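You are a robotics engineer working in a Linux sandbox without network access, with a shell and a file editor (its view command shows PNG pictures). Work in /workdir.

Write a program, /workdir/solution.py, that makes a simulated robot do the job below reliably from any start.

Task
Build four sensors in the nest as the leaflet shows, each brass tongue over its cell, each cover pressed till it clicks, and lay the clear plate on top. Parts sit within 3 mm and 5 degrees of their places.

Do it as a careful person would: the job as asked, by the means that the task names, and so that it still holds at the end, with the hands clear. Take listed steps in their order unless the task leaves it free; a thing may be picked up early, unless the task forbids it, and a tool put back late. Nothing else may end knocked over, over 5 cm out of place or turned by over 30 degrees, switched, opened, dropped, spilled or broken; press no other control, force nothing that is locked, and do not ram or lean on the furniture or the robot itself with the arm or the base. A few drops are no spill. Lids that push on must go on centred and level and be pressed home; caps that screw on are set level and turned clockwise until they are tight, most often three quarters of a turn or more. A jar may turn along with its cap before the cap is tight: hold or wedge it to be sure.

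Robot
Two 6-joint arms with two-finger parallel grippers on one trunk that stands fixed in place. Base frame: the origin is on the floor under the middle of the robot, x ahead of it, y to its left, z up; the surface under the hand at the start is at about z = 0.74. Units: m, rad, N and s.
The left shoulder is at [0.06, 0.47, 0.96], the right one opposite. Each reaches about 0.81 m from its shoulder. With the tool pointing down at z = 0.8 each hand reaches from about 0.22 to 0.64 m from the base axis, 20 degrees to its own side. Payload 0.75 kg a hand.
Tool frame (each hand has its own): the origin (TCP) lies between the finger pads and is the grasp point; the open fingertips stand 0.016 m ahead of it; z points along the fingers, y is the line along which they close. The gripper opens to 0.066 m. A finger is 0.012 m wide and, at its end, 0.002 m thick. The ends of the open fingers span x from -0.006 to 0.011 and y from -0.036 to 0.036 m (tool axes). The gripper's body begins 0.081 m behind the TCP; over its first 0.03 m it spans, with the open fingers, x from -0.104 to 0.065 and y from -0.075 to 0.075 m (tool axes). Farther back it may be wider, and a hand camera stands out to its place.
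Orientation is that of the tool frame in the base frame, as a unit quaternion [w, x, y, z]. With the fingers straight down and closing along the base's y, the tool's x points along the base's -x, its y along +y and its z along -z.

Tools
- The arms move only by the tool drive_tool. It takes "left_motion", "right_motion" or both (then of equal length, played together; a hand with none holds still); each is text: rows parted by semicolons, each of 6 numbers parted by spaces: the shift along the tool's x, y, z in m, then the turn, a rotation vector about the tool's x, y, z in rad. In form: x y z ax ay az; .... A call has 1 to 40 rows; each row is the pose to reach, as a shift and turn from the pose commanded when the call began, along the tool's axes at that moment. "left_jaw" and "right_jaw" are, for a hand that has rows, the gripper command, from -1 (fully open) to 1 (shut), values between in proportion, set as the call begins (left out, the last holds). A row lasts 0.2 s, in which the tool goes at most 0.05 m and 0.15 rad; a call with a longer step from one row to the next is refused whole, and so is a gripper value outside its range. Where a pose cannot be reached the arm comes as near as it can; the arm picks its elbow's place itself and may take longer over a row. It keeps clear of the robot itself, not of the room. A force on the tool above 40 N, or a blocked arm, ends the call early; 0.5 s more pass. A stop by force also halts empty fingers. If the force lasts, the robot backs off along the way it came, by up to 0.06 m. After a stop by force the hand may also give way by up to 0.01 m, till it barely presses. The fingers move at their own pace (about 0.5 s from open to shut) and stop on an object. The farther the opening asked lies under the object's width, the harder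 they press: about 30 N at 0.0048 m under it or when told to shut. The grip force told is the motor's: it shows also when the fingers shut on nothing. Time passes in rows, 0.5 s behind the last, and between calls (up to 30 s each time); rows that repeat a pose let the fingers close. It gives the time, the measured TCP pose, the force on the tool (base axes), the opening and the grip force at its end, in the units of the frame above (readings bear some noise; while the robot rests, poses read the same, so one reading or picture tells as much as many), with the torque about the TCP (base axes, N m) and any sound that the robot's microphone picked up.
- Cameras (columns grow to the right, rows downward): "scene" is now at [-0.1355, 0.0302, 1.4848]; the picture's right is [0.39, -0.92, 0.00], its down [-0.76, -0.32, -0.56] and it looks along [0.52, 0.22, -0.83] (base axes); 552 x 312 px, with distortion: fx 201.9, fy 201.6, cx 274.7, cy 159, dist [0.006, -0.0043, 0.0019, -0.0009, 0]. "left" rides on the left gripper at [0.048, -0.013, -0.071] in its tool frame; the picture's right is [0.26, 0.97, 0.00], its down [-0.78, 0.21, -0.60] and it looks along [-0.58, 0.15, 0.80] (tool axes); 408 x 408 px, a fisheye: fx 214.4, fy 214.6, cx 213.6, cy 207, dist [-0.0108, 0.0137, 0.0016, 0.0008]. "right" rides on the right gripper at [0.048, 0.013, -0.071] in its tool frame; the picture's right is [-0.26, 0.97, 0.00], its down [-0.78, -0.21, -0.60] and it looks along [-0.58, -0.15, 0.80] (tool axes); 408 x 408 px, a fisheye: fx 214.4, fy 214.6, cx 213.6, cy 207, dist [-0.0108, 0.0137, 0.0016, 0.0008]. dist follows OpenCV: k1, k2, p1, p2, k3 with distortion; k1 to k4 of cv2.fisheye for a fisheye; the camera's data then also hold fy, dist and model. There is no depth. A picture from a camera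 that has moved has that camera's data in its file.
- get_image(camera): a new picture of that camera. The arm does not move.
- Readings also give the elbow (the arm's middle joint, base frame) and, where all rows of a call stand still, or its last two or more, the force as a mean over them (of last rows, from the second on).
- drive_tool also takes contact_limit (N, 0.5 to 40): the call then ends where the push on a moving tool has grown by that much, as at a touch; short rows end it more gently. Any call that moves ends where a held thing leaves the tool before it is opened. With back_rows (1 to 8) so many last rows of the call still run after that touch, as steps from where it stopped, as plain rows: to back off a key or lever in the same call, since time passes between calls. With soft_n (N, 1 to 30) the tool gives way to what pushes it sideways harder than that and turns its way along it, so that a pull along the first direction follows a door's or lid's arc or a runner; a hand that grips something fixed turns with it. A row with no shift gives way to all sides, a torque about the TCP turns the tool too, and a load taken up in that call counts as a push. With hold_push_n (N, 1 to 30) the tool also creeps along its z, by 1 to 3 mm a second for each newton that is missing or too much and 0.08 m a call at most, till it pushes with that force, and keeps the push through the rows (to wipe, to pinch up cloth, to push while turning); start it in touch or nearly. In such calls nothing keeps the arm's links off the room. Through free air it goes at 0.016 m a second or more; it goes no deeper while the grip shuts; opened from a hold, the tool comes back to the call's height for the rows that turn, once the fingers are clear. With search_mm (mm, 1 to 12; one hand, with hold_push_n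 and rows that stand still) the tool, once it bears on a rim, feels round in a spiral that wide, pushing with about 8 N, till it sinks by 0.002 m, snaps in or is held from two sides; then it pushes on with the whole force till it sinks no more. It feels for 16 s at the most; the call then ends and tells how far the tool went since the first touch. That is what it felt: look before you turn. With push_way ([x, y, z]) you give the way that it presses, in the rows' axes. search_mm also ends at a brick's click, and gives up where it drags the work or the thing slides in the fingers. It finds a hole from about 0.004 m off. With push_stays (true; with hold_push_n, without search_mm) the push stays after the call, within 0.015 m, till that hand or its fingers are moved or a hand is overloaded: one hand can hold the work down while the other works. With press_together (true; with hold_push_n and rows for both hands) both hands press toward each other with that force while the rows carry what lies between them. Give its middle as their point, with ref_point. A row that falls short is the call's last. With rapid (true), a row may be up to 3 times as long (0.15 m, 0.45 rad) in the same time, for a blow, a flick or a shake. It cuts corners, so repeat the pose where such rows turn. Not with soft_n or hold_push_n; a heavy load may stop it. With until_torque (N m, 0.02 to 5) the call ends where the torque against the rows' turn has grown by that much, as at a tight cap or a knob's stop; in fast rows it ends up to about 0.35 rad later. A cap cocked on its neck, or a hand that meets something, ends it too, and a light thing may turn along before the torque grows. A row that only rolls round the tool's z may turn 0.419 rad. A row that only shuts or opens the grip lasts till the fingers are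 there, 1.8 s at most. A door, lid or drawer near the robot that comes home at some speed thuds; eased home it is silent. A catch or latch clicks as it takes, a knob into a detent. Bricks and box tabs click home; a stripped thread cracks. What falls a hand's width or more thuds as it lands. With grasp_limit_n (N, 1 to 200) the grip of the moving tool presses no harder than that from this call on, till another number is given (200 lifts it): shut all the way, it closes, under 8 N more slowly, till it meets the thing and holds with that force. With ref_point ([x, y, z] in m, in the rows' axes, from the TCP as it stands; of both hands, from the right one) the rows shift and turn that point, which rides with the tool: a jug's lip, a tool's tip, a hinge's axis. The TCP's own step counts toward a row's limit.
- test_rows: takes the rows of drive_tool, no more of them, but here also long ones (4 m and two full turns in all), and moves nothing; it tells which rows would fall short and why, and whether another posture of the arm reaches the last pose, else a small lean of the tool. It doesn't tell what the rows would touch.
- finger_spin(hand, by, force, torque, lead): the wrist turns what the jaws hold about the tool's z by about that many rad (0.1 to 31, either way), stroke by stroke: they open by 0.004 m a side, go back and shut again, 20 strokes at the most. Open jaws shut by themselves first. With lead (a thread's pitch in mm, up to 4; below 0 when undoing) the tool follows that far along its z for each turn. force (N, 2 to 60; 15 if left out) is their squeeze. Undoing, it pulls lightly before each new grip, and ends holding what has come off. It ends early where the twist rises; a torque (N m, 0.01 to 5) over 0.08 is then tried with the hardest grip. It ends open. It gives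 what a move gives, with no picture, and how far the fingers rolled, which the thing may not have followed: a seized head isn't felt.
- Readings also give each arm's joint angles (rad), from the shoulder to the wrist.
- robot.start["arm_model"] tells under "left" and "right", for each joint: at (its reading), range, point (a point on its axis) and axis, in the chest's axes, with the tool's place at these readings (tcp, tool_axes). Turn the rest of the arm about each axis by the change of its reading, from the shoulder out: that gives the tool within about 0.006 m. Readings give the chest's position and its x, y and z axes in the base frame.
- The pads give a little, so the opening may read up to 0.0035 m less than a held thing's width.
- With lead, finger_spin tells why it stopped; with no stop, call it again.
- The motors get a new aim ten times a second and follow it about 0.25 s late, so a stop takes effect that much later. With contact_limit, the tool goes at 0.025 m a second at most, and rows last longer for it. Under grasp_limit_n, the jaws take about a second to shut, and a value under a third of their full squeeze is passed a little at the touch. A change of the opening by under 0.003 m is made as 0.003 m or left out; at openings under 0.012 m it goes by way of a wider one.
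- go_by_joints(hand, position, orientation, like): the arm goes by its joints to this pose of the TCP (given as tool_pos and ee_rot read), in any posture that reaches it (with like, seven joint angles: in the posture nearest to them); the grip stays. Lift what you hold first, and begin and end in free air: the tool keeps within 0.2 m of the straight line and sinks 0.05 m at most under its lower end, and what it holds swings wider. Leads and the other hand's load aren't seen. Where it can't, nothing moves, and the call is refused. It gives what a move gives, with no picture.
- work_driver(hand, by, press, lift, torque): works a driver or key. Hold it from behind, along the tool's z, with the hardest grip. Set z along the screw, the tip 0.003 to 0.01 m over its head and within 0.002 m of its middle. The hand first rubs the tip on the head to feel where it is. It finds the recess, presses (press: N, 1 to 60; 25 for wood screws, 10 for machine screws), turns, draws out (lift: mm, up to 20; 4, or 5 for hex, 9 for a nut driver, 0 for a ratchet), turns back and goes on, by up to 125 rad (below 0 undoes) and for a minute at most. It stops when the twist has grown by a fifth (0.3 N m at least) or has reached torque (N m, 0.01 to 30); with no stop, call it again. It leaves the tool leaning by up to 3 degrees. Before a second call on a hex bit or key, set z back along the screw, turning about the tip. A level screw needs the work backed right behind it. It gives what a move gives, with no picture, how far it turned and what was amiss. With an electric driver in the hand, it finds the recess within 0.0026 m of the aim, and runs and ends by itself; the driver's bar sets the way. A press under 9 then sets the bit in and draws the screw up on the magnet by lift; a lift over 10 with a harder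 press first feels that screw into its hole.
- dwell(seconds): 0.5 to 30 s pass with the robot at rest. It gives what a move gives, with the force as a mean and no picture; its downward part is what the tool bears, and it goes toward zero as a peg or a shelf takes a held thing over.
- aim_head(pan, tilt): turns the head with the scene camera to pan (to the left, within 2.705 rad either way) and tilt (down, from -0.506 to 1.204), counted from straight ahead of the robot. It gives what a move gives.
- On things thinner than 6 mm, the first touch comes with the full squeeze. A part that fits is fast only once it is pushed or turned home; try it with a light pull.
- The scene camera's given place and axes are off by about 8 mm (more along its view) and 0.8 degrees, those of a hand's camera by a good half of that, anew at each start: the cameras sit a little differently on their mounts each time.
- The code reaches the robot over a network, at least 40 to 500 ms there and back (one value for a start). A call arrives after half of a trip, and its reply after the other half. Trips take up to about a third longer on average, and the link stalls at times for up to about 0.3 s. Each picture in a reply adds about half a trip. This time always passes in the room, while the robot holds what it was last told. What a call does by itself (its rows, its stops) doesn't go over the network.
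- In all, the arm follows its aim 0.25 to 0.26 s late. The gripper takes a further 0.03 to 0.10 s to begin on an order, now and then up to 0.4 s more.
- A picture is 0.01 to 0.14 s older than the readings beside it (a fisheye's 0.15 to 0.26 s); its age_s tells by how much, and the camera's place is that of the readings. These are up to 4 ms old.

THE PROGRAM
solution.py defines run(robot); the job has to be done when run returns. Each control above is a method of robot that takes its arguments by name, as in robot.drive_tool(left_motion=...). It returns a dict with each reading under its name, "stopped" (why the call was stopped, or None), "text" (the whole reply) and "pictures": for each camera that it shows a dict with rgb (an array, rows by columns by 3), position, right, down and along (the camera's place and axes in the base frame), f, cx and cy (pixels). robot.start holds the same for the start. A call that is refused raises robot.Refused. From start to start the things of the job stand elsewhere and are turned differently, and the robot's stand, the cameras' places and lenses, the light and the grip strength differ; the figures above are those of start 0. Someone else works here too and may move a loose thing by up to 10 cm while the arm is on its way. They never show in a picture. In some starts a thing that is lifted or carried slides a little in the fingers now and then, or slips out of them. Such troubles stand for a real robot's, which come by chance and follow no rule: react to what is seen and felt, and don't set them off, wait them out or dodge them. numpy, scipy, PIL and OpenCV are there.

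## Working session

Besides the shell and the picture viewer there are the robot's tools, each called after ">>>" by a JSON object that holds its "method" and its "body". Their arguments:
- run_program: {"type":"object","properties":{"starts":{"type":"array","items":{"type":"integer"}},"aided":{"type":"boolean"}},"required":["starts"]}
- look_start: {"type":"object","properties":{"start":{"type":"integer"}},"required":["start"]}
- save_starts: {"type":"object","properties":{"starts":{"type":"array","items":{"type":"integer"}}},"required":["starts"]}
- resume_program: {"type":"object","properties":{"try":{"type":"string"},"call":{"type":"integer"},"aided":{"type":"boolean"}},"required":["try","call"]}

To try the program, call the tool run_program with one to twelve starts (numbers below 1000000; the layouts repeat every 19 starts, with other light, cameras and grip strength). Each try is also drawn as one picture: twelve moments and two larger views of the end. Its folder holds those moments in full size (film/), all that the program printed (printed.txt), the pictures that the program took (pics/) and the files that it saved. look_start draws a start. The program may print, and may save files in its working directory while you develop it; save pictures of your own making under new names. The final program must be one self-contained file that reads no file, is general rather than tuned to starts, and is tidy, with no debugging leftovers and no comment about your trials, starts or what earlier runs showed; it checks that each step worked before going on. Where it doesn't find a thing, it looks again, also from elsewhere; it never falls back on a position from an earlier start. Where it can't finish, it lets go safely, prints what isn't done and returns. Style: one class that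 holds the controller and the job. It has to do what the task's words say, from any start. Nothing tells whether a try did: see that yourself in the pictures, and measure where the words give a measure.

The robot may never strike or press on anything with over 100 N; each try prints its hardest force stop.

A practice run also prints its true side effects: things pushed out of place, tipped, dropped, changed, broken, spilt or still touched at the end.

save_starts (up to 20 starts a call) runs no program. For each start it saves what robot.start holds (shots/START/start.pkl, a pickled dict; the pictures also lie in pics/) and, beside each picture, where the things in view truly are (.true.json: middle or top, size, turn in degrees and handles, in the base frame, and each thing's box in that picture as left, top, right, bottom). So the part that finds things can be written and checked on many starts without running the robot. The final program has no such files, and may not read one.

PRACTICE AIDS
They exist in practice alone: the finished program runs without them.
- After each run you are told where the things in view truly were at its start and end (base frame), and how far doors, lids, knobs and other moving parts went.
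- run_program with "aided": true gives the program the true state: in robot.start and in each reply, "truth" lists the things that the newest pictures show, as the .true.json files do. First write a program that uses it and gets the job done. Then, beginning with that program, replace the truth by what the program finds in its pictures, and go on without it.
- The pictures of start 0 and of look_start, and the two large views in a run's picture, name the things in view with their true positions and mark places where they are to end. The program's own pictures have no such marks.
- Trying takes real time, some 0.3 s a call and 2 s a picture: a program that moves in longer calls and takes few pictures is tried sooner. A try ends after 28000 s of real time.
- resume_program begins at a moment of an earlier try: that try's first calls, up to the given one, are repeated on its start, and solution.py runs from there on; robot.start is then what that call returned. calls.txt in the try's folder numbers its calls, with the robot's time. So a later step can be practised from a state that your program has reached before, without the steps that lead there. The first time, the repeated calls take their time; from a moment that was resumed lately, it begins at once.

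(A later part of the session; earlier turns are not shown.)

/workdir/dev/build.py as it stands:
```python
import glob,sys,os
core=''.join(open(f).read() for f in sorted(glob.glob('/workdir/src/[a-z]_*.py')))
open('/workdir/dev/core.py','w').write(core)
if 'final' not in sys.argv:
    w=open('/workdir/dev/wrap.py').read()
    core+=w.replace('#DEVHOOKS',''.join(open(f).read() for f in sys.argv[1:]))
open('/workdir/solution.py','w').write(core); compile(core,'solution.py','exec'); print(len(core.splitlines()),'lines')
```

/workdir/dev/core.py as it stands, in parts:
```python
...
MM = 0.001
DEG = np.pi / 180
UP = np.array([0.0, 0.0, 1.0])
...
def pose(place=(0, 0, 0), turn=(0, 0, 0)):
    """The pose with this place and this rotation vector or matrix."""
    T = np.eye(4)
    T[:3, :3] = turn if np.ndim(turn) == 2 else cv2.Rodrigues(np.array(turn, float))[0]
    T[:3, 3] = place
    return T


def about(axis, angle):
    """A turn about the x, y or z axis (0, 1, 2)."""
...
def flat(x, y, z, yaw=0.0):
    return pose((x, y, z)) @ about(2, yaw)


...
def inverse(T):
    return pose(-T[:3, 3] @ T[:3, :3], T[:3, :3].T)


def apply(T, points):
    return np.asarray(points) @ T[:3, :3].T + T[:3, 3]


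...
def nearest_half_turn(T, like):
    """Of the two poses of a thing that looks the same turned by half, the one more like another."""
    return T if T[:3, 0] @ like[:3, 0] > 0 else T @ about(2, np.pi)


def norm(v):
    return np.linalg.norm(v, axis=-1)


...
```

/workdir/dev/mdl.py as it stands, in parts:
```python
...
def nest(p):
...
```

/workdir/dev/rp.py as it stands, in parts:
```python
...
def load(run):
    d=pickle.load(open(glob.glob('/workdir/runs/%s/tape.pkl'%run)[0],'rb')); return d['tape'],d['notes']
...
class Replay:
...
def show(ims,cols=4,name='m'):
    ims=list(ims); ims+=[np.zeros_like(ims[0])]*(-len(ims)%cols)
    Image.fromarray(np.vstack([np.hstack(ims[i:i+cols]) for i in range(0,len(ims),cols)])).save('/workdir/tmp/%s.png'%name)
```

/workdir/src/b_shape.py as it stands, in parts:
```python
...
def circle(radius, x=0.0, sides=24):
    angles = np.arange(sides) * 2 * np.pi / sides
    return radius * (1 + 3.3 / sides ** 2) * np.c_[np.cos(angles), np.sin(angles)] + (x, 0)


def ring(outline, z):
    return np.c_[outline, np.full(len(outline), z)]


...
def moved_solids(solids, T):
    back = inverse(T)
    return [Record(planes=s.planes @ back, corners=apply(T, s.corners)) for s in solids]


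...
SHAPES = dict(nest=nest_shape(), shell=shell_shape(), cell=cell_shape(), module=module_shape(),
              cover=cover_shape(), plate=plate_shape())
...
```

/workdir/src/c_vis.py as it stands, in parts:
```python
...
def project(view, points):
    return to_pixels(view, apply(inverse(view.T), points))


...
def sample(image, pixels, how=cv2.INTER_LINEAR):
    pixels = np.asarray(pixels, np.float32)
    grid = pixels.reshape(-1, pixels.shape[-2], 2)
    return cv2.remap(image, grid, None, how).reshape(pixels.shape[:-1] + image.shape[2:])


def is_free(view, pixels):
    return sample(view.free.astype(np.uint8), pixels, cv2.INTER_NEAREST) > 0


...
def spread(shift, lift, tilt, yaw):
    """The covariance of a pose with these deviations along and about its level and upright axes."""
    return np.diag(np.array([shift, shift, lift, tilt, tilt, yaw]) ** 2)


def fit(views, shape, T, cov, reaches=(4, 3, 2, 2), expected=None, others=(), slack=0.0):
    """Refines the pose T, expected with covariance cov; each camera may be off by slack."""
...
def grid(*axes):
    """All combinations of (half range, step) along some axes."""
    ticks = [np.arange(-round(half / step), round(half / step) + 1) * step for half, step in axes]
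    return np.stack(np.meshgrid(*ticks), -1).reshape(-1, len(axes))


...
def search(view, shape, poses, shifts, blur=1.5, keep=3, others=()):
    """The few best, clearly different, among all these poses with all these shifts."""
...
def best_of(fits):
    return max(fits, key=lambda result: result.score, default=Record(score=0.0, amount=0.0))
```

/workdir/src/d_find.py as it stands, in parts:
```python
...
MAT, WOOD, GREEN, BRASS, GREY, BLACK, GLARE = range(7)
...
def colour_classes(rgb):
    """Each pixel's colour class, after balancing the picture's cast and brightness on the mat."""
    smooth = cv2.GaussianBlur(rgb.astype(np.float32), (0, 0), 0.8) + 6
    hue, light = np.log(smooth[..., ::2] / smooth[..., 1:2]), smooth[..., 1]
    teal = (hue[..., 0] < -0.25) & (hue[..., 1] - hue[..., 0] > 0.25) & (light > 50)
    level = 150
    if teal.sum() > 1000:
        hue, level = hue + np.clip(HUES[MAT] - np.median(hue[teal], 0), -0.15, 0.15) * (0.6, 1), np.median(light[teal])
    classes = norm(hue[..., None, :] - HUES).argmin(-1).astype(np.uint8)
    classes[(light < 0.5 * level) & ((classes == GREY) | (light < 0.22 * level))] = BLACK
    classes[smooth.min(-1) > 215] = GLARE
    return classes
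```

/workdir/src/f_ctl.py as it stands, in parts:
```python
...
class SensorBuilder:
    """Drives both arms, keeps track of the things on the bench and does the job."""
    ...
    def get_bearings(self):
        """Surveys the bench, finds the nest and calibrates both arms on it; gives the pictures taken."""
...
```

View /workdir/tmp/m.png

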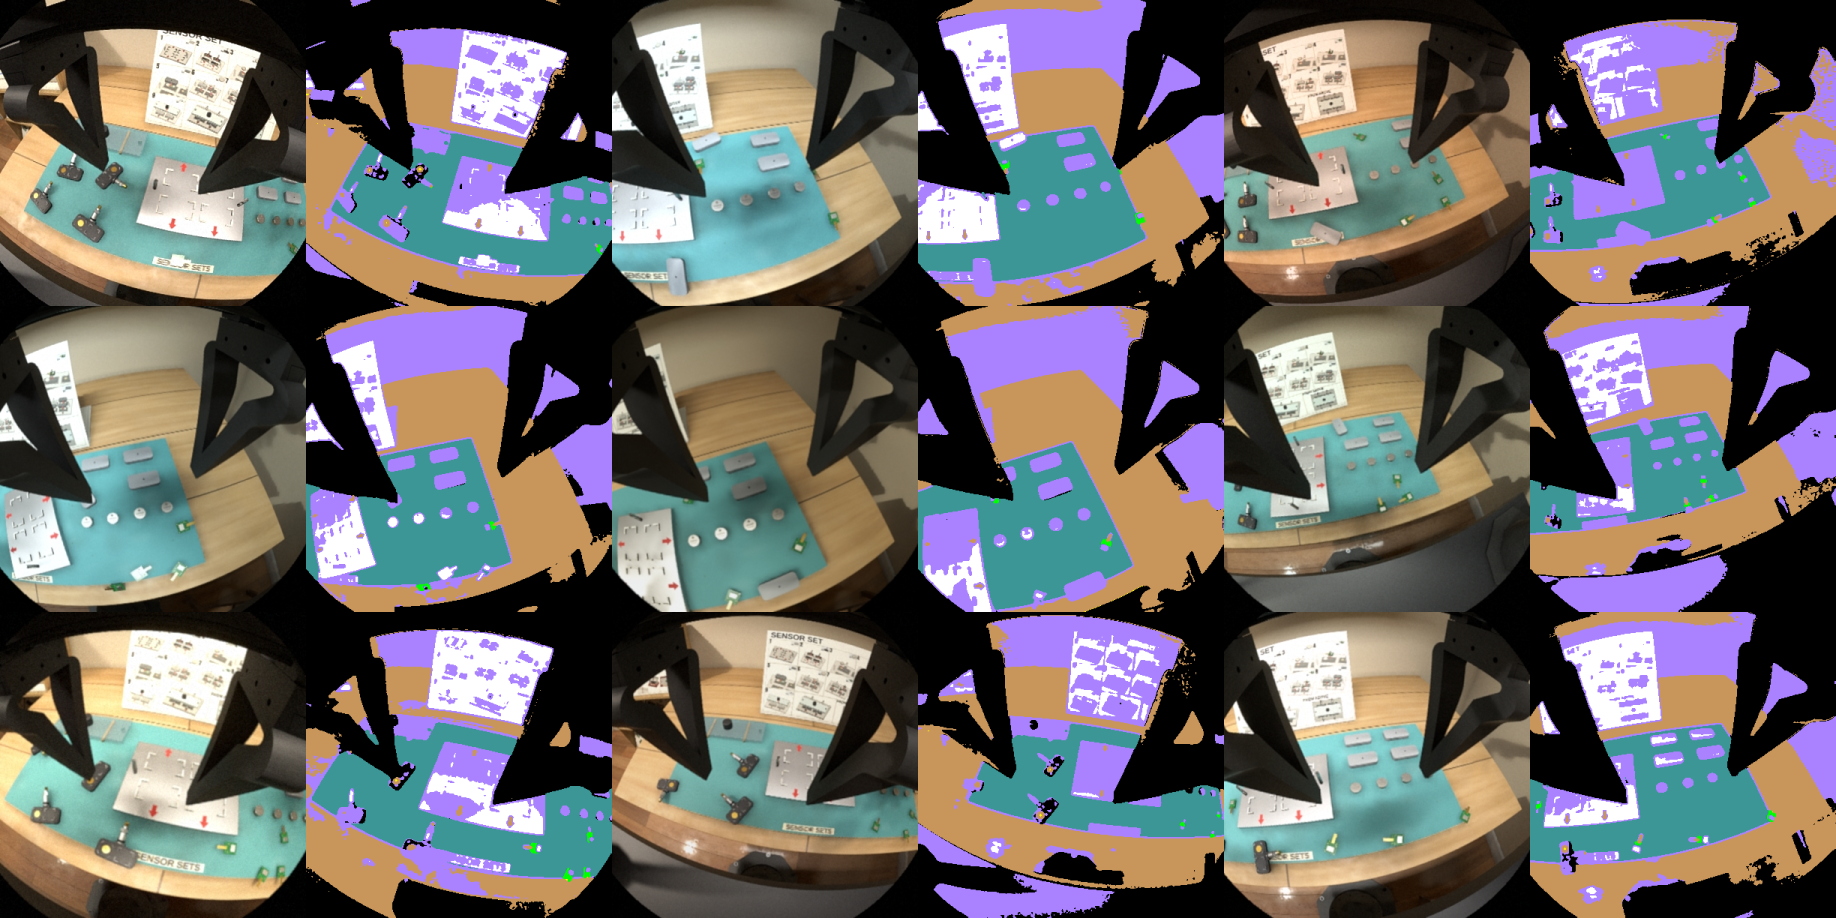

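```bash
cd /workdir; python3 - <<'E'
s=open('src/d_find.py').read()
s=s.replace("classes[(light < 0.5 * level) & ((classes == GREY)","classes[(light < 0.6 * level) & ((classes == GREY)")
s=s.rstrip()+'''


def patch(x0, x1, y0, y1, z, *colours):
    """Points on a top face, with the colour classes that it may show."""
    points = grid((0.5, 0.25), (0.5, 0.25)) * (x1 - x0, y1 - y0) + ((x0 + x1) / 2, (y0 + y1) / 2)
    return ring(points, z) * MM, colours


# For each kind of part: how many there are; the height at which it usually rests over the mat; the
# step and the reach of a search; the turn after which it looks the same and the step of the turns
# tried; the blob that betrays it (height, inner and outer radius, worth of each colour class); its paint.
KINDS = dict(
    plate=Record(count=1, rest=8 * MM, grain=3 * MM, reach=9 * MM, period=180, turn=3,
                 blob=(30, 12, 30, {BLACK: 1}),
                 paint=[patch(-8, 8, -8, 8, 34, BLACK), patch(24, 100, -30, 30, 12, MAT, GREY, WOOD, GLARE),
                        patch(-100, -24, -30, 30, 12, MAT, GREY, WOOD, GLARE)]),
    shell=Record(count=4, rest=0, grain=4 * MM, reach=24 * MM, period=360, turn=10,
                 blob=(8, 15, 50, {BLACK: 1, GREY: 0.6, BRASS: 1}),
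                 paint=[patch(-21, -14, -3.5, 3.5, 9, BRASS, WOOD, GLARE), patch(7, 22, -8, 8, 9, BLACK, GREY),
                        patch(-7, -2, -11, 11, 9, BLACK, GREY)]),
    cover=Record(count=4, rest=0, grain=4 * MM, reach=24 * MM, period=180, turn=10,
                 blob=(11, 15, 46, {GREY: 1, GLARE: 0.9, BLACK: 0.7}),
                 paint=[patch(x - 6, x + 6, -11, 11, 12, GREY, GLARE, BLACK) for x in (-19, 19)]),
    module=Record(count=4, rest=0, grain=2.2 * MM, reach=11 * MM, period=360, turn=15,
                  blob=(5, 12, 28, {GREEN: 1.6, BRASS: 1, GLARE: 0.5, GREY: 0.2}),
                  paint=[patch(-10, 10, y - 0.5, y + 0.5, 5.4, GREEN, GLARE) for y in (-9.3, 9.3)]
                  + [patch(-25, -14, -1, 1, 6.4, BRASS, WOOD, GLARE)]),
    cell=Record(count=4, rest=8 * MM, grain=2 * MM, reach=10 * MM, period=1, turn=1,
                blob=(12, 10, 21, {GREY: 1, GLARE: 1, BLACK: 1, WOOD: 0.9}),
                paint=[patch(-7, 7, -7, 7, 5, GREY, GLARE, BLACK, WOOD)]))

MAP_STEP = 2 * MM
MAP = np.stack(np.meshgrid(np.arange(0.2, 0.76, MAP_STEP), np.arange(-0.64, 0.64, MAP_STEP), indexing="ij"), -1)
LEVEL = [np.eye(4)]
TILTS = [about(2, way) @ about(0, angle * DEG) @ about(2, -way)
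         for angle in (22, 45) for way in np.arange(8) * np.pi / 4]


def sharpness(view, points):
    """How finely a view shows a level surface at these points, in pixels per square mm."""
    way = view.T[:3, 3] - points
    upright = way[..., 2] / norm(way)
    return (view.focal[0] * MM / norm(way)) ** 2 * upright * (upright > 0.45) * is_free(view, project(view, points))


def colour_map(views, z):
    """The share of each colour class on the level plane at height z; all zero where no view shows it."""
    points = np.dstack([MAP, np.full(MAP.shape[:2], z)])
    shares = np.zeros(MAP.shape[:2] + (GLARE + 1,), np.float32)
    for view in views:
        fine = sharpness(view, points)
        classes = sample(view.colours, project(view, points), cv2.INTER_NEAREST)
        shares += np.eye(GLARE + 1, dtype=np.float32)[classes] * (fine ** 2 * (fine > 0.2))[..., None]
    return shares / np.maximum(shares.sum(-1, keepdims=True), 1e-9)


def map_outline(solids):
    """The map's cells over which these solids stand."""
    mask = np.zeros(MAP.shape[:2], np.uint8)
    for solid in solids:
        cells = np.round((solid.corners[:, :2] - MAP[0, 0]) / MAP_STEP)[:, ::-1].astype(np.int32)
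        cv2.fillConvexPoly(mask, cv2.convexHull(cells), 1)
    return mask > 0


def map_distance(mask):
    """Each cell's distance from the masked ones."""
    return cv2.distanceTransform((~mask).astype(np.uint8), cv2.DIST_L2, 5) * MAP_STEP


def mat_outline(shares):
    """The map's cells inside the mat's edge."""
    teal = cv2.morphologyEx((shares[..., MAT] > 0.6).astype(np.uint8), cv2.MORPH_OPEN, np.ones((7, 7), np.uint8))
    box = cv2.boxPoints(cv2.minAreaRect(cv2.findNonZero(teal)))
    return cv2.fillConvexPoly(np.zeros_like(teal), np.round(box).astype(np.int32), 1) > 0


def blobs(views, kind, ground, allowed):
    """The places where the colours hint at a part of this kind, the likeliest first."""
    height, inner, outer, worth = KINDS[kind].blob
    value = colour_map(views, ground + height * MM) @ np.array([worth.get(c, 0) for c in range(GLARE + 1)], np.float32)
    distance = norm(grid((outer + 4, 2), (outer + 4, 2))).reshape(2 * round(outer / 2 + 2) + 1, -1)
    core, halo = distance <= inner, np.abs(distance - outer) <= 4
    response = cv2.filter2D(value * allowed, -1, core / core.sum()) - 0.8 * cv2.filter2D(value * allowed, -1, halo / halo.sum())
    places = []
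    while response.max() > 0.15 and len(places) < 14:
        place = MAP[np.unravel_index(response.argmax(), response.shape)]
        places.append(np.r_[place, ground + height * MM])
        response[norm(MAP - place) < outer * MM] = 0
    return places


def paint_match(views, kind, T):
    """The share of a part's patches that show their colours."""
    shares = []
    for points, colours in KINDS[kind].paint:
        pixels = [(view, project(view, apply(T, points))) for view in views]
        seen = np.concatenate([sample(view.colours, p, cv2.INTER_NEAREST)[is_free(view, p)] for view, p in pixels])
        shares.append(np.isin(seen, colours).mean() if len(seen) else 0.7)
    return np.mean(shares)


def judged(result, views, kind):
    """Weighs a fit's score by the part's colours."""
    result.score *= 0.3 + 0.7 * paint_match(views, kind, result.T)
    return result


def identify(views, kind, place, ground, tilts):
    """The best fit of a part of this kind round a place, in the views that show it best."""
    traits, shape = KINDS[kind], SHAPES[kind]
    around = place + ring(circle(traits.blob[2] * 0.7 * MM, sides=8), 0)
    worth = [sharpness(view, around).mean() * (sharpness(view, around) > 0).mean() ** 2 for view in views]
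    views = [views[k] for k in np.argsort(worth)[::-1][:3] if worth[k] > 0.3 * max(worth)]
    upright = tilts is LEVEL
    middle = pose(-UP * (place[2] - ground - traits.rest))
    poses = [pose(place) @ tilt @ about(2, yaw * DEG) @ middle for tilt in tilts
             for yaw in np.arange(0, traits.period, traits.turn * (1 if upright else 1.5))]
    cov = spread(10 * MM, 6 * MM, 0.02 if upright else 0.3, 0.2)
    fits = []
    for view in views[:2 if upright else 1]:
        sight = place - view.T[:3, 3]
        steps = grid((traits.reach, traits.grain), (traits.reach, traits.grain), (10 * MM * (norm(sight) < 0.17), 10 * MM))
        shifts = steps * (1, 1, 0) + steps[:, 2:] * sight / sight[2]
        blur = round(0.55 * traits.grain * view.focal[0] / norm(sight) * 2) / 2
        for T in search(view, shape, poses, shifts, blur, 2 if upright else 6):
            rough = fit([view], shape, T, cov, (2 * blur + 2, 2 * blur + 1, blur + 2, 3))
            fits.append(judged(fit(views, shape, rough.T, cov, (6, 4, 3, 2, 2), slack=2 * MM), views, kind))
    return best_of(fits)

'''
open('src/d_find.py','w').write(s)
E
python3 dev/build.py; cat >> dev/rp.py <<'E'
NAMES={'sensor shell':'shell','button cell':'cell','radio module':'module','snap cover':'cover','weight plate':'plate','sensor nest':'nest'}
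def truth_at(b,call):
    while not b.tape[call][2].get('truth'): call-=1
    T=b.tape[call][2]['truth']; T=T['things'] if isinstance(T,dict) else T; out=[]
    for t in T:
        k=NAMES[t['name']]; P=flat(*t['centre'],t['yaw']*DEG)@pose({'shell':(0,-.0205,-.012),'module':(.0075,0,-.004),'cell':(0,0,-.0025),'cover':(0,0,-.006),'plate':(0,0,-.017),'nest':(0,0,-.016)}[k])
        out.append(Record(kind=k,T=P,tilt=t['tilt']))
    return out
def calibrated(run):
    tape,notes=load(run); b=SensorBuilder(Replay(tape)); b.tape=tape; b.notes=notes; V=b.get_bearings(); return b,V
E
cat > /tmp/a.py <<'E'
import sys; sys.path.insert(0,'dev')
from rp import *
ims=[]
for run in ('008_start0','008_start1'):
    b,V=calibrated(run); tr=truth_at(b,50); g=b.mat_height; G=nearest_half_turn(b.nest.T,tr[0].T)@inverse(tr[0].T)
    t0=time.time(); sh=colour_map(V,g); mat=mat_outline(sh); print('map',time.time()-t0)
    allowed=(map_distance(mat)<.07)&(MAP[...,0]<MAP[mat][:,0].max()+.01)&(map_distance(map_outline(moved_solids(SHAPES['nest'].solids[:1],b.nest.T)))>.004)
    PAL=np.array([[60,150,150],[200,150,90],[0,255,0],[255,255,0],[170,130,255],[0,0,0],[255,255,255]],np.float32)
    ims.append(((sh@PAL)*(0.5+0.5*allowed[...,None])).astype(np.uint8)[::-1,::-1])
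    for kind in KINDS:
        t0=time.time(); print(kind,end=': ')
        for p in blobs(V,kind,g,allowed)[:7]:
            r=identify(V,kind,p,g,LEVEL)
            if not r.score: print('none',end=' | '); continue
            t=min(tr[1:],key=lambda t:norm(apply(G,t.T[:3,3])-r.T[:3,3])); d=r.T[:3,3]-apply(G,t.T[:3,3])
            print('%.2f'%r.score,(t.kind[:2],(d*1e3).round().astype(int).tolist(),t.tilt) if norm(d)<.03 else p[:2].round(2),end=' | ')
            if r.score>.45: allowed&=map_distance(map_outline(moved_solids(SHAPES[kind].solids,r.T)))>.005
        print('%.1fs'%(time.time()-t0))
show([np.ascontiguousarray(i) for i in ims],2)
E
python3 /tmp/a.py
```

```text
945 lines
map 0.5784237384796143
plate: 0.37 ('pl', [-2, 2, -2], 0) | 0.23 [ 0.24 -0.28] | 0.10 [ 0.25 -0.4 ] | 0.30 [ 0.25 -0.16] | 0.10 [ 0.25 -0.36] | 0.27 [ 0.25 -0.11] | 0.17 ('sh', [-12, -9, 15], 0) | 1.8s
shell: 0.45 ('sh', [-5, 0, 0], 0) | 0.06 [ 0.24 -0.12] | 0.44 ('sh', [-2, 2, -1], 0) | 0.39 ('sh', [-4, 1, -1], 0) | 0.39 ('sh', [-3, 0, 0], 0) | 0.09 [0.24 0.02] | 0.09 [ 0.24 -0.36] | 3.3s
cover: 0.64 ('co', [2, 2, 1], 0) | 0.66 [ 0.59 -0.28] | 0.69 ('co', [0, 1, 1], 0) | 0.75 [ 0.34 -0.19] | 0.42 ('sh', [-3, 0, -6], 0) | 0.36 ('sh', [-2, 2, -7], 0) | 0.41 ('sh', [-4, 1, -7], 0) | 1.7s
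module: 0.59 ('mo', [0, -1, -2], 0) | 0.40 ('mo', [3, 1, -1], 0) | 0.37 ('mo', [-1, 0, -1], 0) | 0.36 ('mo', [0, -1, 0], 0) | 0.06 ('ce', [1, 0, -4], 0) | 0.06 ('ce', [0, -2, -2], 0) | 0.07 [ 0.31 -0.02] | 1.6s
cell: 0.69 ('ce', [0, 0, -1], 0) | 0.65 ('ce', [2, -1, -2], 0) | 0.71 ('ce', [1, -1, -2], 0) | 0.67 ('ce', [0, 0, -1], 0) | 0.18 [ 0.63 -0.31] | 0.12 [ 0.63 -0.28] | 0.23 ('sh', [4, -23, 3], 0) | 0.9s
map 0.6042497158050537
plate: 0.50 ('pl', [4, -1, 5], 0) | 0.15 ('sh', [-10, -16, 9], 0) | 0.16 [ 0.26 -0.15] | 0.11 [ 0.27 -0.33] | 0.11 ('sh', [-6, -26, 6], 0) | 0.10 [ 0.27 -0.36] | 0.16 [ 0.26 -0.1 ] | 2.0s
shell: 0.50 ('sh', [1, 0, 1], 0) | 0.53 ('sh', [1, 0, 1], 0) | 0.51 ('sh', [0, 0, 1], 0) | 0.11 [ 0.26 -0.01] | 0.38 ('sh', [1, 1, 2], 0) | 0.21 [ 0.61 -0.25] | 0.11 [ 0.26 -0.13] | 3.3s
cover: 0.78 ('co', [-1, -1, 0], 0) | 0.70 [ 0.4 -0.3] | 0.70 [ 0.6  -0.25] | 0.52 ('co', [-2, 0, 1], 25) | 0.56 ('sh', [1, 1, -4], 0) | 0.17 [0.33 0.03] | 0.13 ('mo', [3, -23, -1], 0) | 1.6s
module: 0.49 ('mo', [-3, -1, 2], 0) | 0.39 ('mo', [1, 1, 2], 0) | 0.43 ('mo', [-2, 2, 1], 0) | 0.09 ('ce', [1, 0, -1], 0) | 0.09 ('mo', [7, 5, -7], 57) | 0.07 ('ce', [1, -2, -7], 0) | 0.16 [0.33 0.01] | 1.7s
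cell: 0.76 ('ce', [-2, -1, -2], 0) | 0.70 ('ce', [-2, -3, -3], 0) | 0.70 ('ce', [-2, -1, -1], 0) | 0.72 ('ce', [-1, -3, -5], 0) | 0.19 [0.65 0.23] | 0.22 [0.65 0.26] | 0.13 [0.64 0.35] | 1.0s
```

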